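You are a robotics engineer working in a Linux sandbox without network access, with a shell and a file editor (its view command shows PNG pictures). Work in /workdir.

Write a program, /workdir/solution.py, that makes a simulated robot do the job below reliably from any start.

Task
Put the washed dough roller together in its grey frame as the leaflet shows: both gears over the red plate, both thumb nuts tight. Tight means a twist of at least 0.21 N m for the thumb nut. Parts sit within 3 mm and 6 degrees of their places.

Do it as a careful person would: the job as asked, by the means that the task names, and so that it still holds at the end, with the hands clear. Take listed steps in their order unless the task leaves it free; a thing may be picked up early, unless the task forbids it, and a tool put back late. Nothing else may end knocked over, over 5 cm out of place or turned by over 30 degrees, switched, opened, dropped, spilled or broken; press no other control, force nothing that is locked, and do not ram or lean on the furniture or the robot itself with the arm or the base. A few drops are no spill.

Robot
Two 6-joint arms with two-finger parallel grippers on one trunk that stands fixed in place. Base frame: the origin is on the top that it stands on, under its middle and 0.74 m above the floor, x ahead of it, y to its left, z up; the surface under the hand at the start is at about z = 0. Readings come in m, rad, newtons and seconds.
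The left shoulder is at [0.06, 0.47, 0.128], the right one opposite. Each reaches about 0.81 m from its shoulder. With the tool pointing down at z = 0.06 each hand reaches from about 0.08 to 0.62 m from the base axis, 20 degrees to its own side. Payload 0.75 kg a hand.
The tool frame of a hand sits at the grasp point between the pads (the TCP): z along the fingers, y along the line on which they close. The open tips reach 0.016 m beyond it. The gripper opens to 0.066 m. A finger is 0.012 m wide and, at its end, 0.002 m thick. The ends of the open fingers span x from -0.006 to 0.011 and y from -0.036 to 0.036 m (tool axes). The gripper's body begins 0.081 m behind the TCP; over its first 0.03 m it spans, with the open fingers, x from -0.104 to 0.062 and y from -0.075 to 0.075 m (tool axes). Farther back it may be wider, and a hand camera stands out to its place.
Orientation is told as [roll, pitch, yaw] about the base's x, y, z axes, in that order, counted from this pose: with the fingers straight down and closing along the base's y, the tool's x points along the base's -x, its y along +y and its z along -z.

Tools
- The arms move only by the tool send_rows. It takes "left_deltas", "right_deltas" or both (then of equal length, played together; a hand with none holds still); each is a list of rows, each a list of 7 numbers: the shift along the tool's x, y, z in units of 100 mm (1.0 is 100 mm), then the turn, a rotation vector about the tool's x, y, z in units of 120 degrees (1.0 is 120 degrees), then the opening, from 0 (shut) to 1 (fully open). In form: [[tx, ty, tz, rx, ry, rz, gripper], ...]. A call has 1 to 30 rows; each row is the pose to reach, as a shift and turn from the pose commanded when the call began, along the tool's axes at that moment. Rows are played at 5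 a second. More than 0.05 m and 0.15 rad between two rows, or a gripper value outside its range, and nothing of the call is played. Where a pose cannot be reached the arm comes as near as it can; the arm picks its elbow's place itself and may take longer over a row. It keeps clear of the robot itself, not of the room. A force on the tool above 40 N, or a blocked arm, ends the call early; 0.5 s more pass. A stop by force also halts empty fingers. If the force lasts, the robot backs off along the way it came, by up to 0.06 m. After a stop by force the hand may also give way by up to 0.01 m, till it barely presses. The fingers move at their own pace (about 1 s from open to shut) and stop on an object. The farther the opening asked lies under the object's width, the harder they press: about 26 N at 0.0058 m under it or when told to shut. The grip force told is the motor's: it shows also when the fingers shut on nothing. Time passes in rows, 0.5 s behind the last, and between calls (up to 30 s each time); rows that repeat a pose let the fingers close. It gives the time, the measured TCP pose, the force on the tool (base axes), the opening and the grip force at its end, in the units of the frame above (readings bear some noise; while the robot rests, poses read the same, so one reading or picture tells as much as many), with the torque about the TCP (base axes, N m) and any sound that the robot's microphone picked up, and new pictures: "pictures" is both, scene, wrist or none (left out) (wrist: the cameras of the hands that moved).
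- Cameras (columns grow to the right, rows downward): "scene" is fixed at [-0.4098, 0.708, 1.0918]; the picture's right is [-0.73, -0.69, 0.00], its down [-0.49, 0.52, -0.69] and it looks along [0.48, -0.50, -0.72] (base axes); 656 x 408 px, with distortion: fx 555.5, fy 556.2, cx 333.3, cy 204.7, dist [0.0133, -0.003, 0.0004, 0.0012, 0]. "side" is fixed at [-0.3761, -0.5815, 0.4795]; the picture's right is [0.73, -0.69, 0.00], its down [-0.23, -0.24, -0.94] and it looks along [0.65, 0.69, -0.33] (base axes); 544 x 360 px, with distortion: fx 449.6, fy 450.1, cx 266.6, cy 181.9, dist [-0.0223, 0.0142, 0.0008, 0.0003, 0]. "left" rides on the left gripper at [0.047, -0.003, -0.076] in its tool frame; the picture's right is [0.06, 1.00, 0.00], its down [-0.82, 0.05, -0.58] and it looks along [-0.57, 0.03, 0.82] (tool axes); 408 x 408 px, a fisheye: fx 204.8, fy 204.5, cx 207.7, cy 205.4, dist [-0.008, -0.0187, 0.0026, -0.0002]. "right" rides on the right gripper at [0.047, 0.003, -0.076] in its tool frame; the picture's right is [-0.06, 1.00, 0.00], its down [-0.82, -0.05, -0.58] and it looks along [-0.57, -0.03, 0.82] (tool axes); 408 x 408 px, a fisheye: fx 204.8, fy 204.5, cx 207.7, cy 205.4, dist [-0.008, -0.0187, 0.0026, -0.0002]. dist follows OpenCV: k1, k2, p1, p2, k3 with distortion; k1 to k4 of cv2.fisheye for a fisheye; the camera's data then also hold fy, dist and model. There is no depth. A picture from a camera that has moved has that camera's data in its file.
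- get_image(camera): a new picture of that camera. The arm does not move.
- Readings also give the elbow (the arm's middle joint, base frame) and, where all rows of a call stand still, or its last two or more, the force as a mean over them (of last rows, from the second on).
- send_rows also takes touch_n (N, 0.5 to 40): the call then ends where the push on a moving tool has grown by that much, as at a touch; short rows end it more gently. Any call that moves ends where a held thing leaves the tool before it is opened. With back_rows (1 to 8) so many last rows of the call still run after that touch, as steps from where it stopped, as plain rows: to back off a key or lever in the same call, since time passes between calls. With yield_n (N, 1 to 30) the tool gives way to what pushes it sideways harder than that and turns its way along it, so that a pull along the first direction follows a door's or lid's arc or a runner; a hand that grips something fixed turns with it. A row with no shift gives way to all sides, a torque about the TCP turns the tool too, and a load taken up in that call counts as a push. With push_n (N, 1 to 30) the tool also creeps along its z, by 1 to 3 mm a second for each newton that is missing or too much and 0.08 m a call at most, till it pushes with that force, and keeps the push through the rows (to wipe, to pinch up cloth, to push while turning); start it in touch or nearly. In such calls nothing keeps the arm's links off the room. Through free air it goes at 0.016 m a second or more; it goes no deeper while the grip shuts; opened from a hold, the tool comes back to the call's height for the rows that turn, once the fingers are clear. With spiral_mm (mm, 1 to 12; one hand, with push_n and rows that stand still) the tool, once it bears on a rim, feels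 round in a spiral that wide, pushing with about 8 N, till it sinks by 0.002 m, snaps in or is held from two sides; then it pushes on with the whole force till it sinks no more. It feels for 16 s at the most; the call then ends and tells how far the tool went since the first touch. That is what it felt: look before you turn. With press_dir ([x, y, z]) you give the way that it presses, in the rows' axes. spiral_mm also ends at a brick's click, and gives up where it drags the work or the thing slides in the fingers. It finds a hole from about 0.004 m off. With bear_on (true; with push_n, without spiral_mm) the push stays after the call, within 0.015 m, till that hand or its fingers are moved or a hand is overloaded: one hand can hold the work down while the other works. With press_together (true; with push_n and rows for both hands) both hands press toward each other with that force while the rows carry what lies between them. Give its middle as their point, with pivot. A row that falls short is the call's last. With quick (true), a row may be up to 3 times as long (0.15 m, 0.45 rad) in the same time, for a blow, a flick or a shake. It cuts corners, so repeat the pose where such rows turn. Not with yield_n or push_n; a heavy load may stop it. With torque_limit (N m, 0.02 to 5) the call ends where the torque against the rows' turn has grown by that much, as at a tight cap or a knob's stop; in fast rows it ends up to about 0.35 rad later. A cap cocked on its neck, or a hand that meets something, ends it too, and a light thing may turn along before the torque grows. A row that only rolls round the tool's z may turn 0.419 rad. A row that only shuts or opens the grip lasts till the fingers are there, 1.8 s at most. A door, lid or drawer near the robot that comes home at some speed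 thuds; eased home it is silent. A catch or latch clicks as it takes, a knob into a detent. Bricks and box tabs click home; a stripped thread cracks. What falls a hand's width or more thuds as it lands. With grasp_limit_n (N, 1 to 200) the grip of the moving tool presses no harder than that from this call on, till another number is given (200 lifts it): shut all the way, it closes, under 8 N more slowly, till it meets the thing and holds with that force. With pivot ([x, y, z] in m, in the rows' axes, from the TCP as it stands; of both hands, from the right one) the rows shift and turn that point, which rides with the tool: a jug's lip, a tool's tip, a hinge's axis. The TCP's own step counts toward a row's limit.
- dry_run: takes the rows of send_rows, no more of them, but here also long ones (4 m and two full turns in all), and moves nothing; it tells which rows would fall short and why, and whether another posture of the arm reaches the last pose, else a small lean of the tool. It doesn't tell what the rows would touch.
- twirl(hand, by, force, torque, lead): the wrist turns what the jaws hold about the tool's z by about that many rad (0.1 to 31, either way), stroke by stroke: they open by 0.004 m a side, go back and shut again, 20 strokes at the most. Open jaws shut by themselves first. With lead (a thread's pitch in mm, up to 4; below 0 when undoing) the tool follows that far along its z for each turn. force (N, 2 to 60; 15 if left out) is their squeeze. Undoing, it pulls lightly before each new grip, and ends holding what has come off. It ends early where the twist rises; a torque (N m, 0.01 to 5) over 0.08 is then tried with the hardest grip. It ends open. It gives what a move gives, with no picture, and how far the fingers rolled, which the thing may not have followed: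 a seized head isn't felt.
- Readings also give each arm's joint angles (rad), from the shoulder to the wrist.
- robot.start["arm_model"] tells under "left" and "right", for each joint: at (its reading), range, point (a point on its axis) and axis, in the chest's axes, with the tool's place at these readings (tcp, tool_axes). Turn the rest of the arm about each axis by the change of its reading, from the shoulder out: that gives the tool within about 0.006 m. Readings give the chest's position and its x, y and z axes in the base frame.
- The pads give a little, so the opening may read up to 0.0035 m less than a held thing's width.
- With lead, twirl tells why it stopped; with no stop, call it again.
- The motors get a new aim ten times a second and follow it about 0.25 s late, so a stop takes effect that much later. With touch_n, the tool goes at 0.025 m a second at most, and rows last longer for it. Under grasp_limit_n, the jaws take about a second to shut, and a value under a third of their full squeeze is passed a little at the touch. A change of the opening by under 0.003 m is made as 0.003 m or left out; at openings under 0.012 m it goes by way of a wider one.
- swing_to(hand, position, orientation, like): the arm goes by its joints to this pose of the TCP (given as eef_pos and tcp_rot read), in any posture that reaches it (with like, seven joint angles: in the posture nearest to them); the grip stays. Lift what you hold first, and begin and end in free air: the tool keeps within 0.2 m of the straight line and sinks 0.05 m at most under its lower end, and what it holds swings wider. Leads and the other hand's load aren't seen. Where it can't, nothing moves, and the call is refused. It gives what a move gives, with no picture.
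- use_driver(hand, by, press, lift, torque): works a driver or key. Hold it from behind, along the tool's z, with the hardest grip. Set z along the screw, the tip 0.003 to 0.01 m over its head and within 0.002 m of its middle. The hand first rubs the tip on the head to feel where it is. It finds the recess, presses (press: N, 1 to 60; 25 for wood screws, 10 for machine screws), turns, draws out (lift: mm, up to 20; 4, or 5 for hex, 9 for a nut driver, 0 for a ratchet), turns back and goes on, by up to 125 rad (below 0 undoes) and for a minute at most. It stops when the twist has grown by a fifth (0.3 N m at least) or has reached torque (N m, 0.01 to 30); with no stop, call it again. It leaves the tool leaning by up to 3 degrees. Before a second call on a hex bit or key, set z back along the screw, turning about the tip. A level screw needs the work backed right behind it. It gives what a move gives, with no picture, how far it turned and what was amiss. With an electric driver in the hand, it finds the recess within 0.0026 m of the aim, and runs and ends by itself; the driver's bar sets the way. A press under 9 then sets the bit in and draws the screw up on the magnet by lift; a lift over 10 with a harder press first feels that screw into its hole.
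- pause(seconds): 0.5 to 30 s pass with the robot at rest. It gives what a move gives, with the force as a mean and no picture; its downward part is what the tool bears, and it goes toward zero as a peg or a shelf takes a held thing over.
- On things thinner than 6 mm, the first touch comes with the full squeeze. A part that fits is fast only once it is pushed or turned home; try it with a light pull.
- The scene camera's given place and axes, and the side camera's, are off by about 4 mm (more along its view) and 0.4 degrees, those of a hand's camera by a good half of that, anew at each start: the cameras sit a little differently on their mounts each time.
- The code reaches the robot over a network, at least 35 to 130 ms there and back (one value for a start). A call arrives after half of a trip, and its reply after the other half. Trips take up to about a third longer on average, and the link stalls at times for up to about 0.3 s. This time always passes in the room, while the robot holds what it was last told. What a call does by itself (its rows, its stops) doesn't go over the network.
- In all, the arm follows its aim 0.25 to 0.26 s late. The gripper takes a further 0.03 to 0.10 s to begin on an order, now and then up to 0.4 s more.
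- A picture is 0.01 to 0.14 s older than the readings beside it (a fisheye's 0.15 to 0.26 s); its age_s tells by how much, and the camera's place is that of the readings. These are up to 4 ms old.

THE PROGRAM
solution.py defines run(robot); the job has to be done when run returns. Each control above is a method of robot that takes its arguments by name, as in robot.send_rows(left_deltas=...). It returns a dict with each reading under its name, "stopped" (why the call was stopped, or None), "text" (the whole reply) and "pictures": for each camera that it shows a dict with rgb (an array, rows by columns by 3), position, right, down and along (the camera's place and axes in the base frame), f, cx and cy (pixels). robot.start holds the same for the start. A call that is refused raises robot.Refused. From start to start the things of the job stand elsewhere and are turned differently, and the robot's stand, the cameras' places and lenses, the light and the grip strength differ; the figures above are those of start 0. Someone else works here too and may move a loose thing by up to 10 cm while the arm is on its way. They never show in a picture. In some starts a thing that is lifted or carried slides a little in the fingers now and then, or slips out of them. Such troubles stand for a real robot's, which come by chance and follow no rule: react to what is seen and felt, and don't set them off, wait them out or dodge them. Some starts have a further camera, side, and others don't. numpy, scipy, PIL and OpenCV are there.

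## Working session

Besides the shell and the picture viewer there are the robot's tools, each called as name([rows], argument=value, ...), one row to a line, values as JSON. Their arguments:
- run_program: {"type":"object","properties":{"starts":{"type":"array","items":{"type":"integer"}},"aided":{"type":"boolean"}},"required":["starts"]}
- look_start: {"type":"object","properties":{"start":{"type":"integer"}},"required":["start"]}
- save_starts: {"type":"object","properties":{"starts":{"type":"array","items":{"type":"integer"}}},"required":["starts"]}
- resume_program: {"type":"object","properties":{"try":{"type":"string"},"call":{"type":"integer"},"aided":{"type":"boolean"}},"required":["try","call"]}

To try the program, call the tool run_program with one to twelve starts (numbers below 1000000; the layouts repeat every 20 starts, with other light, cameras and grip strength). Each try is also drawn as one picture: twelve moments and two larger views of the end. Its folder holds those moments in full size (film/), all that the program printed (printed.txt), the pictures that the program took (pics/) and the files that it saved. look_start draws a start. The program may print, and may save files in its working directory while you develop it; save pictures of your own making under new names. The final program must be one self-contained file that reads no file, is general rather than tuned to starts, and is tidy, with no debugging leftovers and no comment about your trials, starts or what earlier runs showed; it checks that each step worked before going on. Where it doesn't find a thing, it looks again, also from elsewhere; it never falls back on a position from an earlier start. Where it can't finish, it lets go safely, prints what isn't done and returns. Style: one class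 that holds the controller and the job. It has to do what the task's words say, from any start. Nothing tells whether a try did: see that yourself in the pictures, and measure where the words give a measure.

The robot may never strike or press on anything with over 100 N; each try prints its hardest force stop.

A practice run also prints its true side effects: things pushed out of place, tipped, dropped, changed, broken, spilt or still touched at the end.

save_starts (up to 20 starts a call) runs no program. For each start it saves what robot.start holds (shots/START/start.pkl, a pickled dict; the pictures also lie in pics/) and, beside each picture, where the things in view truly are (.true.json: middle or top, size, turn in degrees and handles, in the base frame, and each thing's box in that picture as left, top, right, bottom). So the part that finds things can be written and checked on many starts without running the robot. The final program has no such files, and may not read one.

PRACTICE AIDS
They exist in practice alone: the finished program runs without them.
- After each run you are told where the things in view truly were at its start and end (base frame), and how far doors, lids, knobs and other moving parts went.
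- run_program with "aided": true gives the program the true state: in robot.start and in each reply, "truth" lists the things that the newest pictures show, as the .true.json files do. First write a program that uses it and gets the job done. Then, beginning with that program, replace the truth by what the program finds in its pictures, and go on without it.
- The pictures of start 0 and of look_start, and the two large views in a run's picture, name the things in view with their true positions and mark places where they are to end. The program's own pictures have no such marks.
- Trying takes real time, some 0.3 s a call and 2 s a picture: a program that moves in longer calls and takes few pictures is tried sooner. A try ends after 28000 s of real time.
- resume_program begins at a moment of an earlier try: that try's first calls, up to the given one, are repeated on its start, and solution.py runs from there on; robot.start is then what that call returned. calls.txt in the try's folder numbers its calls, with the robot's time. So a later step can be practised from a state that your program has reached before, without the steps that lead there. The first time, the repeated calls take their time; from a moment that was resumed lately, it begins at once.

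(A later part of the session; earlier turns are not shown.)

run_program(starts=[0,1,2,3,4,5,6,7,9,10,16,17], aided=true)

```text
start 0: the program ran to its end; ended at 1387 s after 762 calls; force stops 0; side effects: none; picture: runs/019_start0/film.png
truly, at the start (base frame, m): lower bearing block middle [0.151, 0.135, 0.009], turned 105.0 degrees; lower bearing block middle [0.443, -0.132, 0.009], turned 74.0 degrees; middle bearing block middle [0.109, -0.023, 0.021], turned -29.0 degrees; middle bearing block middle [0.127, -0.113, 0.021], turned 94.0 degrees; upper bearing block middle [0.138, 0.071, 0.019], turned 54.0 degrees; upper bearing block middle [0.512, -0.27, 0.019], turned 116.0 degrees; handwheel roller middle [0.142, 0.269, 0.036], turned -76.0 degrees; plain roller middle [0.227, 0.299, 0.036], turned -76.0 degrees; dough chute middle [0.396, 0.149, 0.017], turned -129.0 degrees; dough chute middle [0.35, -0.195, 0.017], turned -93.0 degrees; bridge bar middle [0.412, -0.015, 0.006], turned -87.0 degrees; thumb nut middle [0.599, 0.288, 0.008], turned 32.0 degrees; thumb nut middle [0.188, -0.162, 0.008], turned 17.0 degrees; dough roller leaflet middle [0.577, 0.006, 0.133], turned -90.0 degrees; roller rest middle [0.181, 0.294, 0.02], turned -76.0 degrees
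truly, at the end (base frame, m): lower bearing block middle [0.27, 0.085, 0.039], turned -90.0 degrees; lower bearing block middle [0.27, -0.045, 0.039], turned 90.0 degrees; middle bearing block middle [0.27, 0.085, 0.069], turned -90.0 degrees; middle bearing block middle [0.27, -0.045, 0.069], turned -90.0 degrees; upper bearing block middle [0.27, 0.085, 0.108], turned 90.0 degrees; upper bearing block middle [0.27, -0.045, 0.108], turned -90.0 degrees; handwheel roller middle [0.27, 0.005, 0.048], turned -90.0 degrees; plain roller middle [0.27, 0.013, 0.089], turned -90.0 degrees; dough chute middle [0.217, 0.02, 0.063], turned 90.0 degrees; dough chute middle [0.323, 0.02, 0.063], turned -90.0 degrees; bridge bar middle [0.27, 0.021, 0.134], turned -90.0 degrees; thumb nut middle [0.243, 0.085, 0.148], turned -31.0 degrees; thumb nut middle [0.297, -0.045, 0.148], turned -134.0 degrees; roller rest middle [0.182, 0.294, 0.02], turned -76.0 degrees
calls 762 pics 108 cpu 132

start 1: the program ran to its end; ended at 1845 s after 1010 calls; force stops 0; side effects: none; picture: runs/019_start1/film.png
truly, at the start (base frame, m): lower bearing block middle [0.429, -0.408, 0.009], turned 68.0 degrees; lower bearing block middle [0.437, -0.259, 0.009], turned -22.0 degrees; middle bearing block middle [0.213, 0.01, 0.021], turned -27.0 degrees; middle bearing block middle [0.158, -0.122, 0.021], turned 82.0 degrees; upper bearing block middle [0.203, -0.24, 0.019], turned -141.0 degrees; upper bearing block middle [0.373, -0.267, 0.019], turned 29.0 degrees; handwheel roller middle [0.32, 0.164, 0.036], turned -91.0 degrees; plain roller middle [0.41, 0.17, 0.036], turned -92.0 degrees; dough chute middle [0.52, 0.22, 0.017], turned 25.0 degrees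; dough chute middle [0.336, -0.372, 0.017], turned 3.0 degrees; bridge bar middle [0.453, -0.03, 0.006], turned -86.0 degrees; thumb nut middle [0.654, 0.224, 0.008], turned -63.0 degrees; thumb nut middle [0.24, -0.344, 0.008], turned 150.0 degrees; roller rest middle [0.365, 0.177, 0.02], turned -91.0 degrees
truly, at the end (base frame, m): lower bearing block middle [0.32, -0.145, 0.039], turned -90.0 degrees; lower bearing block middle [0.32, -0.015, 0.039], turned 90.0 degrees; middle bearing block middle [0.32, -0.015, 0.069], turned -90.0 degrees; middle bearing block middle [0.32, -0.145, 0.069], turned -90.0 degrees; upper bearing block middle [0.32, -0.145, 0.108], turned 90.0 degrees; upper bearing block middle [0.32, -0.015, 0.108], turned -90.0 degrees; handwheel roller middle [0.32, -0.095, 0.048], turned -90.0 degrees; plain roller middle [0.319, -0.086, 0.089], turned -90.0 degrees; dough chute middle [0.267, -0.08, 0.063], turned 90.0 degrees; dough chute middle [0.373, -0.08, 0.063], turned 90.0 degrees; bridge bar middle [0.321, -0.079, 0.134], turned 90.0 degrees; thumb nut middle [0.293, -0.015, 0.148], turned -166.0 degrees; thumb nut middle [0.347, -0.145, 0.148], turned -28.0 degrees; roller rest middle [0.363, 0.178, 0.02], turned -92.0 degrees
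calls 1010 pics 146 cpu 202

start 2: the program ran to its end; ended at 1235 s after 721 calls; force stops 0; side effects: none; picture: runs/019_start2/film.png
truly, at the start (base frame, m): lower bearing block middle [0.352, -0.111, 0.009], turned 27.0 degrees; lower bearing block middle [0.245, -0.1, 0.009], turned -8.0 degrees; middle bearing block middle [0.088, -0.039, 0.021], turned -107.0 degrees; middle bearing block middle [0.411, -0.106, 0.021], turned -154.0 degrees; upper bearing block middle [0.266, -0.247, 0.019], turned -35.0 degrees; upper bearing block middle [0.358, -0.189, 0.019], turned -81.0 degrees; handwheel roller middle [0.215, 0.35, 0.036], turned -93.0 degrees; plain roller middle [0.305, 0.354, 0.036], turned -93.0 degrees; dough chute middle [0.439, 0.259, 0.017], turned 62.0 degrees; dough chute middle [0.485, -0.132, 0.017], turned -96.0 degrees; bridge bar middle [0.468, 0.103, 0.006], turned 87.0 degrees; thumb nut middle [0.585, 0.378, 0.008], turned 162.0 degrees; thumb nut middle [0.431, -0.032, 0.008], turned 71.0 degrees; roller rest middle [0.259, 0.362, 0.02], turned -93.0 degrees; dough roller leaflet middle [0.631, 0.064, 0.133], turned -90.0 degrees
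truly, at the end (base frame, m): lower bearing block middle [0.32, 0.005, 0.039], turned 90.0 degrees; lower bearing block middle [0.32, 0.135, 0.039], turned -90.0 degrees; middle bearing block middle [0.32, 0.135, 0.069], turned -90.0 degrees; middle bearing block middle [0.32, 0.005, 0.069], turned 90.0 degrees; upper bearing block middle [0.32, 0.005, 0.108], turned 90.0 degrees; upper bearing block middle [0.32, 0.135, 0.108], turned -90.0 degrees; handwheel roller middle [0.321, 0.055, 0.048], turned -90.0 degrees; plain roller middle [0.32, 0.064, 0.089], turned -90.0 degrees; dough chute middle [0.373, 0.07, 0.063], turned -90.0 degrees; dough chute middle [0.267, 0.07, 0.063], turned -90.0 degrees; bridge bar middle [0.32, 0.07, 0.134], turned -90.0 degrees; thumb nut middle [0.293, 0.135, 0.148], turned 38.0 degrees; thumb nut middle [0.347, 0.005, 0.148], turned 179.0 degrees; roller rest middle [0.26, 0.362, 0.02], turned -93.0 degrees
calls 721 pics 91 cpu 93

start 3: the program ran to its end; ended at 2244 s after 957 calls; force stops 0; side effects: none; picture: runs/019_start3/film.png
truly, at the start (base frame, m): lower bearing block middle [0.313, -0.215, 0.009], turned 159.0 degrees; lower bearing block middle [0.277, -0.104, 0.009], turned 33.0 degrees; middle bearing block middle [0.166, -0.255, 0.021], turned 127.0 degrees; middle bearing block middle [0.465, -0.201, 0.021], turned -140.0 degrees; upper bearing block middle [0.031, -0.115, 0.019], turned 81.0 degrees; upper bearing block middle [0.44, -0.324, 0.019], turned -35.0 degrees; handwheel roller middle [0.245, 0.337, 0.036], turned -86.0 degrees; plain roller middle [0.334, 0.352, 0.036], turned -86.0 degrees; dough chute middle [0.54, 0.402, 0.017], turned 51.0 degrees; dough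 chute middle [0.366, -0.122, 0.017], turned -94.0 degrees; bridge bar middle [0.356, 0.033, 0.006], turned -95.0 degrees; thumb nut middle [0.057, 0.344, 0.008], turned -13.0 degrees; thumb nut middle [0.247, -0.235, 0.008], turned 80.0 degrees; dough roller leaflet middle [0.523, 0.071, 0.133], turned -88.0 degrees; roller rest middle [0.288, 0.355, 0.02], turned -86.0 degrees
truly, at the end (base frame, m): lower bearing block middle [0.22, 0.005, 0.039], turned 90.0 degrees; lower bearing block middle [0.22, 0.135, 0.039], turned -90.0 degrees; middle bearing block middle [0.22, 0.005, 0.069], turned -90.0 degrees; middle bearing block middle [0.22, 0.135, 0.069], turned -90.0 degrees; upper bearing block middle [0.031, -0.115, 0.019], turned 81.0 degrees; upper bearing block middle [0.44, -0.324, 0.019], turned -35.0 degrees; handwheel roller middle [0.22, 0.055, 0.048], turned -90.0 degrees; plain roller middle [0.399, 0.201, 0.02], turned -80.0 degrees; dough chute middle [0.54, 0.402, 0.017], turned 51.0 degrees; dough chute middle [0.366, -0.122, 0.017], turned -94.0 degrees; bridge bar middle [0.355, 0.033, 0.006], turned -94.0 degrees; thumb nut middle [0.057, 0.344, 0.008], turned -13.0 degrees; thumb nut middle [0.247, -0.235, 0.008], turned 80.0 degrees; roller rest middle [0.289, 0.355, 0.02], turned -86.0 degrees
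Not done: no plain roller was found that a hand can take. Still to set in: plain roller, upper bearing block, dough chute, bridge bar, thumb nut.
calls 957 pics 381 cpu 357

start 4: the program ran to its end; ended at 1991 s after 818 calls; force stops 0; side effects: none; picture: runs/019_start4/film.png
truly, at the start (base frame, m): lower bearing block middle [0.488, -0.216, 0.009], turned -167.0 degrees; lower bearing block middle [0.428, -0.063, 0.009], turned 136.0 degrees; middle bearing block middle [0.298, -0.106, 0.021], turned 111.0 degrees; middle bearing block middle [0.171, -0.063, 0.021], turned 45.0 degrees; upper bearing block middle [0.095, -0.135, 0.019], turned -59.0 degrees; upper bearing block middle [0.446, -0.156, 0.019], turned -102.0 degrees; handwheel roller middle [0.283, 0.366, 0.036], turned -90.0 degrees; plain roller middle [0.373, 0.375, 0.036], turned -90.0 degrees; dough chute middle [0.55, 0.451, 0.017], turned 69.0 degrees; dough chute middle [0.465, -0.323, 0.017], turned -117.0 degrees; bridge bar middle [0.452, 0.062, 0.006], turned -92.0 degrees; thumb nut middle [0.149, 0.242, 0.008], turned -83.0 degrees; thumb nut middle [0.564, -0.159, 0.008], turned -35.0 degrees; dough roller leaflet middle [0.631, 0.105, 0.133], turned -91.0 degrees; roller rest middle [0.327, 0.381, 0.02], turned -90.0 degrees
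truly, at the end (base frame, m): lower bearing block middle [0.32, 0.005, 0.039], turned 90.0 degrees; lower bearing block middle [0.32, 0.135, 0.039], turned -90.0 degrees; middle bearing block middle [0.32, 0.005, 0.069], turned 90.0 degrees; middle bearing block middle [0.32, 0.135, 0.069], turned -90.0 degrees; upper bearing block middle [0.162, 0.383, 0.011], turned -169.0 degrees; upper bearing block middle [0.32, 0.005, 0.108], turned -90.0 degrees; handwheel roller middle [0.32, 0.056, 0.048], turned -90.0 degrees; plain roller middle [0.32, 0.064, 0.089], turned -90.0 degrees; dough chute middle [0.55, 0.451, 0.017], turned 69.0 degrees; dough chute middle [0.465, -0.323, 0.017], turned -117.0 degrees; bridge bar middle [0.452, 0.062, 0.006], turned -92.0 degrees; thumb nut middle [0.149, 0.242, 0.008], turned -83.0 degrees; thumb nut middle [0.564, -0.159, 0.008], turned -35.0 degrees; roller rest middle [0.33, 0.38, 0.02], turned -90.0 degrees
Not done: no upper bearing block was found that a hand can take. Still to set in: upper bearing block, dough chute, bridge bar, thumb nut.
calls 818 pics 289 cpu 420

start 5: the program ran to its end; ended at 2607 s after 1212 calls; force stops 0; side effects: none; picture: runs/019_start5/film.png
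truly, at the start (base frame, m): lower bearing block middle [0.23, -0.327, 0.009], turned 158.0 degrees; lower bearing block middle [0.464, -0.49, 0.009], turned -113.0 degrees; middle bearing block middle [0.463, -0.402, 0.021], turned -66.0 degrees; middle bearing block middle [0.194, -0.188, 0.021], turned -125.0 degrees; upper bearing block middle [0.552, -0.362, 0.019], turned -59.0 degrees; upper bearing block middle [0.373, -0.406, 0.019], turned 140.0 degrees; handwheel roller middle [0.163, 0.159, 0.036], turned -89.0 degrees; plain roller middle [0.253, 0.168, 0.036], turned -89.0 degrees; dough chute middle [0.516, 0.231, 0.017], turned -38.0 degrees; dough chute middle [0.369, -0.302, 0.017], turned 163.0 degrees; bridge bar middle [0.461, -0.034, 0.006], turned -89.0 degrees; thumb nut middle [0.461, 0.139, 0.008], turned 4.0 degrees; thumb nut middle [0.133, -0.287, 0.008], turned -146.0 degrees; roller rest middle [0.207, 0.174, 0.02], turned -89.0 degrees
truly, at the end (base frame, m): lower bearing block middle [0.32, -0.015, 0.039], turned 90.0 degrees; lower bearing block middle [0.32, -0.145, 0.039], turned 90.0 degrees; middle bearing block middle [0.32, -0.015, 0.069], turned -90.0 degrees; middle bearing block middle [0.32, -0.145, 0.069], turned -90.0 degrees; upper bearing block middle [0.32, -0.015, 0.108], turned -90.0 degrees; upper bearing block middle [0.32, -0.145, 0.108], turned 90.0 degrees; handwheel roller middle [0.321, -0.096, 0.048], turned -90.0 degrees; plain roller middle [0.321, -0.086, 0.089], turned -90.0 degrees; dough chute middle [0.267, -0.08, 0.063], turned 90.0 degrees; dough chute middle [0.373, -0.08, 0.063], turned -90.0 degrees; bridge bar middle [0.321, -0.079, 0.134], turned -90.0 degrees; thumb nut middle [0.214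, -0.061, 0.008], turned -130.0 degrees; thumb nut middle [0.347, -0.145, 0.148], turned 21.0 degrees; roller rest middle [0.201, 0.193, 0.02], turned -87.0 degrees
Not done: the parts would not go in. Still to set in: thumb nut.
calls 1212 pics 307 cpu 443

start 6: the program ran to its end; ended at 520 s after 222 calls; force stops 0; side effects: none; picture: runs/019_start6/film.png
truly, at the start (base frame, m): lower bearing block middle [0.545, -0.217, 0.009], turned -103.0 degrees; lower bearing block middle [0.429, -0.181, 0.009], turned -144.0 degrees; middle bearing block middle [0.29, -0.11, 0.021], turned 128.0 degrees; middle bearing block middle [0.16, 0.083, 0.021], turned -41.0 degrees; upper bearing block middle [0.214, -0.084, 0.019], turned 46.0 degrees; upper bearing block middle [0.55, -0.298, 0.019], turned 37.0 degrees; handwheel roller middle [0.269, 0.346, 0.036], turned -68.0 degrees; plain roller middle [0.349, 0.388, 0.036], turned -68.0 degrees; dough chute middle [0.522, 0.35, 0.017], turned 115.0 degrees; dough chute middle [0.277, -0.217, 0.017], turned 71.0 degrees; bridge bar middle [0.458, 0.164, 0.006], turned -102.0 degrees; thumb nut middle [0.504, 0.489, 0.008], turned 16.0 degrees; thumb nut middle [0.368, -0.214, 0.008], turned -148.0 degrees; dough roller leaflet middle [0.634, 0.07, 0.133], turned -90.0 degrees; roller rest middle [0.305, 0.376, 0.02], turned -68.0 degrees
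truly, at the end (base frame, m): lower bearing block middle [0.308, 0.08, 0.017], turned 76.0 degrees; lower bearing block middle [0.32, 0.005, 0.039], turned -89.0 degrees; middle bearing block middle [0.251, -0.121, 0.021], turned 92.0 degrees; middle bearing block middle [0.16, 0.083, 0.021], turned -41.0 degrees; upper bearing block middle [0.214, -0.084, 0.019], turned 46.0 degrees; upper bearing block middle [0.55, -0.298, 0.019], turned 37.0 degrees; handwheel roller middle [0.269, 0.346, 0.036], turned -68.0 degrees; plain roller middle [0.349, 0.388, 0.036], turned -68.0 degrees; dough chute middle [0.522, 0.35, 0.017], turned 115.0 degrees; dough chute middle [0.277, -0.217, 0.017], turned 71.0 degrees; bridge bar middle [0.458, 0.164, 0.006], turned -102.0 degrees; thumb nut middle [0.504, 0.489, 0.008], turned 16.0 degrees; thumb nut middle [0.368, -0.214, 0.008], turned -148.0 degrees; roller rest middle [0.305, 0.376, 0.02], turned -68.0 degrees
Not done: no lower bearing block was found that a hand can take. Still to set in: lower bearing block, handwheel roller, middle bearing block, plain roller, upper bearing block, dough chute, bridge bar, thumb nut.
calls 222 pics 80 cpu 108

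start 7: the program ran to its end; ended at 398 s after 161 calls; force stops 0; side effects: none; picture: runs/019_start7/film.png
truly, at the start (base frame, m): lower bearing block middle [0.199, 0.103, 0.009], turned 121.0 degrees; lower bearing block middle [0.173, -0.054, 0.009], turned 27.0 degrees; middle bearing block middle [0.415, -0.209, 0.021], turned -71.0 degrees; middle bearing block middle [0.431, -0.352, 0.021], turned 172.0 degrees; upper bearing block middle [0.358, 0.147, 0.019], turned 25.0 degrees; upper bearing block middle [0.635, -0.249, 0.019], turned 36.0 degrees; handwheel roller middle [0.329, 0.341, 0.036], turned -126.0 degrees; plain roller middle [0.407, 0.295, 0.036], turned -126.0 degrees; dough chute middle [0.448, 0.14, 0.017], turned 180.0 degrees; dough chute middle [0.318, -0.298, 0.017], turned -77.0 degrees; bridge bar middle [0.456, 0.018, 0.006], turned -87.0 degrees; thumb nut middle [0.58, 0.316, 0.008], turned 82.0 degrees; thumb nut middle [0.2, -0.141, 0.008], turned 66.0 degrees; dough roller leaflet middle [0.62, 0.026, 0.133], turned -90.0 degrees; roller rest middle [0.374, 0.327, 0.02], turned -126.0 degrees
truly, at the end (base frame, m): lower bearing block middle [0.323, 0.015, 0.017], turned 94.0 degrees; lower bearing block middle [0.207, 0.032, 0.009], turned 29.0 degrees; middle bearing block middle [0.415, -0.209, 0.021], turned -71.0 degrees; middle bearing block middle [0.431, -0.352, 0.021], turned 172.0 degrees; upper bearing block middle [0.358, 0.147, 0.019], turned 25.0 degrees; upper bearing block middle [0.635, -0.249, 0.019], turned 36.0 degrees; handwheel roller middle [0.329, 0.341, 0.036], turned -126.0 degrees; plain roller middle [0.407, 0.295, 0.036], turned -126.0 degrees; dough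 chute middle [0.448, 0.14, 0.017], turned 180.0 degrees; dough chute middle [0.318, -0.298, 0.017], turned -77.0 degrees; bridge bar middle [0.456, 0.018, 0.006], turned -87.0 degrees; thumb nut middle [0.58, 0.316, 0.008], turned 82.0 degrees; thumb nut middle [0.2, -0.141, 0.008], turned 66.0 degrees; roller rest middle [0.374, 0.327, 0.02], turned -126.0 degrees
Not done: no lower bearing block was found that a hand can take. Still to set in: lower bearing block, handwheel roller, middle bearing block, plain roller, upper bearing block, dough chute, bridge bar, thumb nut.
calls 161 pics 68 cpu 97

start 9: the program ran to its end; ended at 2504 s after 1050 calls; force stops 0; side effects: none; picture: runs/019_start9/film.png
truly, at the start (base frame, m): lower bearing block middle [0.119, -0.212, 0.009], turned 95.0 degrees; lower bearing block middle [0.299, -0.304, 0.009], turned 21.0 degrees; middle bearing block middle [0.224, -0.173, 0.021], turned 72.0 degrees; middle bearing block middle [0.146, -0.143, 0.021], turned -176.0 degrees; upper bearing block middle [0.36, -0.308, 0.019], turned 4.0 degrees; upper bearing block middle [0.228, -0.255, 0.019], turned -116.0 degrees; handwheel roller middle [0.202, 0.317, 0.036], turned -94.0 degrees; plain roller middle [0.292, 0.319, 0.036], turned -94.0 degrees; dough chute middle [0.392, 0.162, 0.017], turned -104.0 degrees; dough chute middle [0.374, -0.159, 0.017], turned -71.0 degrees; bridge bar middle [0.432, -0.012, 0.006], turned -90.0 degrees; thumb nut middle [0.037, 0.097, 0.008], turned 14.0 degrees; thumb nut middle [0.436, -0.342, 0.008], turned -102.0 degrees; roller rest middle [0.247, 0.328, 0.02], turned -94.0 degrees
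truly, at the end (base frame, m): lower bearing block middle [0.27, 0.085, 0.039], turned 90.0 degrees; lower bearing block middle [0.27, -0.045, 0.039], turned 90.0 degrees; middle bearing block middle [0.27, -0.045, 0.069], turned 90.0 degrees; middle bearing block middle [0.27, 0.085, 0.069], turned 90.0 degrees; upper bearing block middle [0.27, -0.045, 0.108], turned -90.0 degrees; upper bearing block middle [0.27, 0.085, 0.108], turned 90.0 degrees; handwheel roller middle [0.27, 0.005, 0.048], turned -90.0 degrees; plain roller middle [0.27, 0.014, 0.089], turned -90.0 degrees; dough chute middle [0.323, 0.02, 0.063], turned 90.0 degrees; dough chute middle [0.217, 0.02, 0.063], turned 91.0 degrees; bridge bar middle [0.27, 0.021, 0.134], turned -90.0 degrees; thumb nut middle [0.12, -0.001, 0.008], turned 9.0 degrees; thumb nut middle [0.297, -0.045, 0.148], turned 76.0 degrees; roller rest middle [0.249, 0.328, 0.02], turned -94.0 degrees
Not done: the parts would not go in. Still to set in: thumb nut.
calls 1050 pics 231 cpu 590

start 10: the program ran to its end; ended at 1067 s after 472 calls; force stops 2, the hardest at 53 N; side effects: none; picture: runs/019_start10/film.png
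truly, at the start (base frame, m): lower bearing block middle [0.337, -0.301, 0.009], turned -164.0 degrees; lower bearing block middle [0.4, -0.471, 0.009], turned -160.0 degrees; middle bearing block middle [0.233, -0.293, 0.021], turned -39.0 degrees; middle bearing block middle [0.068, -0.192, 0.021], turned -66.0 degrees; upper bearing block middle [0.133, -0.164, 0.019], turned -7.0 degrees; upper bearing block middle [0.112, -0.036, 0.019], turned 26.0 degrees; handwheel roller middle [0.149, 0.138, 0.036], turned -89.0 degrees; plain roller middle [0.239, 0.148, 0.036], turned -89.0 degrees; dough chute middle [0.355, 0.185, 0.017], turned -64.0 degrees; dough chute middle [0.491, -0.442, 0.017], turned -65.0 degrees; bridge bar middle [0.419, -0.087, 0.006], turned -90.0 degrees; thumb nut middle [0.451, 0.276, 0.008], turned -143.0 degrees; thumb nut middle [0.063, -0.124, 0.008], turned -13.0 degrees; dough roller leaflet middle [0.582, -0.087, 0.133], turned -90.0 degrees
truly, at the end (base frame, m): lower bearing block middle [0.269, -0.015, 0.039], turned -90.0 degrees; lower bearing block middle [0.269, -0.145, 0.039], turned 90.0 degrees; middle bearing block middle [0.27, -0.015, 0.069], turned -90.0 degrees; middle bearing block middle [0.27, -0.145, 0.069], turned 90.0 degrees; upper bearing block middle [0.133, -0.164, 0.019], turned -7.0 degrees; upper bearing block middle [0.112, -0.036, 0.019], turned 26.0 degrees; handwheel roller middle [0.269, -0.094, 0.048], turned -90.0 degrees; plain roller middle [0.275, -0.053, 0.122], turned -78.0 degrees; dough chute middle [0.355, 0.185, 0.017], turned -64.0 degrees; dough chute middle [0.491, -0.442, 0.017], turned -65.0 degrees; bridge bar middle [0.419, -0.087, 0.006], turned -90.0 degrees; thumb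 nut middle [0.451, 0.276, 0.008], turned -143.0 degrees; thumb nut middle [0.063, -0.124, 0.008], turned -13.0 degrees; roller rest middle [0.191, 0.158, 0.02], turned -91.0 degrees
Not done: no plain roller was found that a hand can take. Still to set in: plain roller, upper bearing block, dough chute, bridge bar, thumb nut.
calls 472 pics 164 cpu 176

start 16: the program ran to its end; ended at 1133 s after 693 calls; force stops 0; side effects: none; picture: runs/019_start16/film.png
truly, at the start (base frame, m): lower bearing block middle [0.383, -0.365, 0.009], turned 101.0 degrees; lower bearing block middle [0.176, -0.245, 0.009], turned -5.0 degrees; middle bearing block middle [0.087, 0.026, 0.021], turned -26.0 degrees; middle bearing block middle [0.368, -0.097, 0.021], turned -87.0 degrees; upper bearing block middle [0.202, -0.151, 0.019], turned 171.0 degrees; upper bearing block middle [0.079, -0.133, 0.019], turned -24.0 degrees; handwheel roller middle [0.135, 0.246, 0.036], turned -91.0 degrees; plain roller middle [0.225, 0.253, 0.036], turned -91.0 degrees; dough chute middle [0.335, 0.206, 0.017], turned 61.0 degrees; dough chute middle [0.477, -0.267, 0.017], turned -27.0 degrees; bridge bar middle [0.365, 0.033, 0.006], turned -93.0 degrees; thumb nut middle [0.466, 0.306, 0.008], turned 150.0 degrees; thumb nut middle [0.339, -0.164, 0.008], turned 33.0 degrees; roller rest middle [0.18, 0.259, 0.02], turned -91.0 degrees
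truly, at the end (base frame, m): lower bearing block middle [0.22, 0.085, 0.039], turned -90.0 degrees; lower bearing block middle [0.22, -0.045, 0.039], turned -90.0 degrees; middle bearing block middle [0.22, 0.085, 0.069], turned -90.0 degrees; middle bearing block middle [0.22, -0.045, 0.069], turned 90.0 degrees; upper bearing block middle [0.22, -0.045, 0.108], turned -90.0 degrees; upper bearing block middle [0.22, 0.085, 0.108], turned 90.0 degrees; handwheel roller middle [0.22, 0.006, 0.048], turned -90.0 degrees; plain roller middle [0.22, 0.014, 0.089], turned -90.0 degrees; dough chute middle [0.273, 0.02, 0.063], turned -90.0 degrees; dough chute middle [0.167, 0.02, 0.063], turned -90.0 degrees; bridge bar middle [0.219, 0.02, 0.134], turned 90.0 degrees; thumb nut middle [0.193, 0.085, 0.148], turned 61.0 degrees; thumb nut middle [0.247, -0.045, 0.148], turned -164.0 degrees; roller rest middle [0.18, 0.259, 0.02], turned -91.0 degrees
calls 693 pics 86 cpu 94

start 17: the program ran to its end; ended at 2431 s after 984 calls; force stops 0; side effects: none; picture: runs/019_start17/film.png
truly, at the start (base frame, m): lower bearing block middle [0.094, -0.059, 0.009], turned 155.0 degrees; lower bearing block middle [0.252, -0.35, 0.009], turned -124.0 degrees; middle bearing block middle [0.403, -0.393, 0.021], turned 141.0 degrees; middle bearing block middle [0.292, -0.407, 0.021], turned -86.0 degrees; upper bearing block middle [0.394, -0.231, 0.019], turned 105.0 degrees; upper bearing block middle [0.509, -0.325, 0.019], turned 180.0 degrees; handwheel roller middle [0.142, 0.249, 0.036], turned -116.0 degrees; plain roller middle [0.227, 0.217, 0.036], turned -116.0 degrees; dough chute middle [0.468, 0.383, 0.017], turned -117.0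 degrees; dough chute middle [0.187, -0.219, 0.017], turned 173.0 degrees; bridge bar middle [0.414, -0.019, 0.006], turned 81.0 degrees; thumb nut middle [0.456, 0.258, 0.008], turned 19.0 degrees; thumb nut middle [0.335, -0.319, 0.008], turned -7.0 degrees; roller rest middle [0.188, 0.243, 0.02], turned -116.0 degrees
truly, at the end (base frame, m): lower bearing block middle [0.27, 0.035, 0.039], turned 90.0 degrees; lower bearing block middle [0.27, -0.095, 0.039], turned 90.0 degrees; middle bearing block middle [0.27, -0.095, 0.069], turned 90.0 degrees; middle bearing block middle [0.27, 0.035, 0.069], turned 90.0 degrees; upper bearing block middle [0.27, -0.095, 0.108], turned -90.0 degrees; upper bearing block middle [0.27, 0.035, 0.108], turned 90.0 degrees; handwheel roller middle [0.27, -0.044, 0.048], turned -90.0 degrees; plain roller middle [0.27, -0.036, 0.089], turned -90.0 degrees; dough chute middle [0.217, -0.03, 0.063], turned -91.0 degrees; dough chute middle [0.323, -0.03, 0.063], turned -90.0 degrees; bridge bar middle [0.27, -0.029, 0.134], turned 90.0 degrees; thumb nut middle [0.114, 0.059, 0.008], turned 7.0 degrees; thumb nut middle [0.297, -0.095, 0.148], turned 178.0 degrees; roller rest middle [0.189, 0.242, 0.02], turned -116.0 degrees
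Not done: the parts would not go in. Still to set in: thumb nut.
calls 984 pics 206 cpu 619
```

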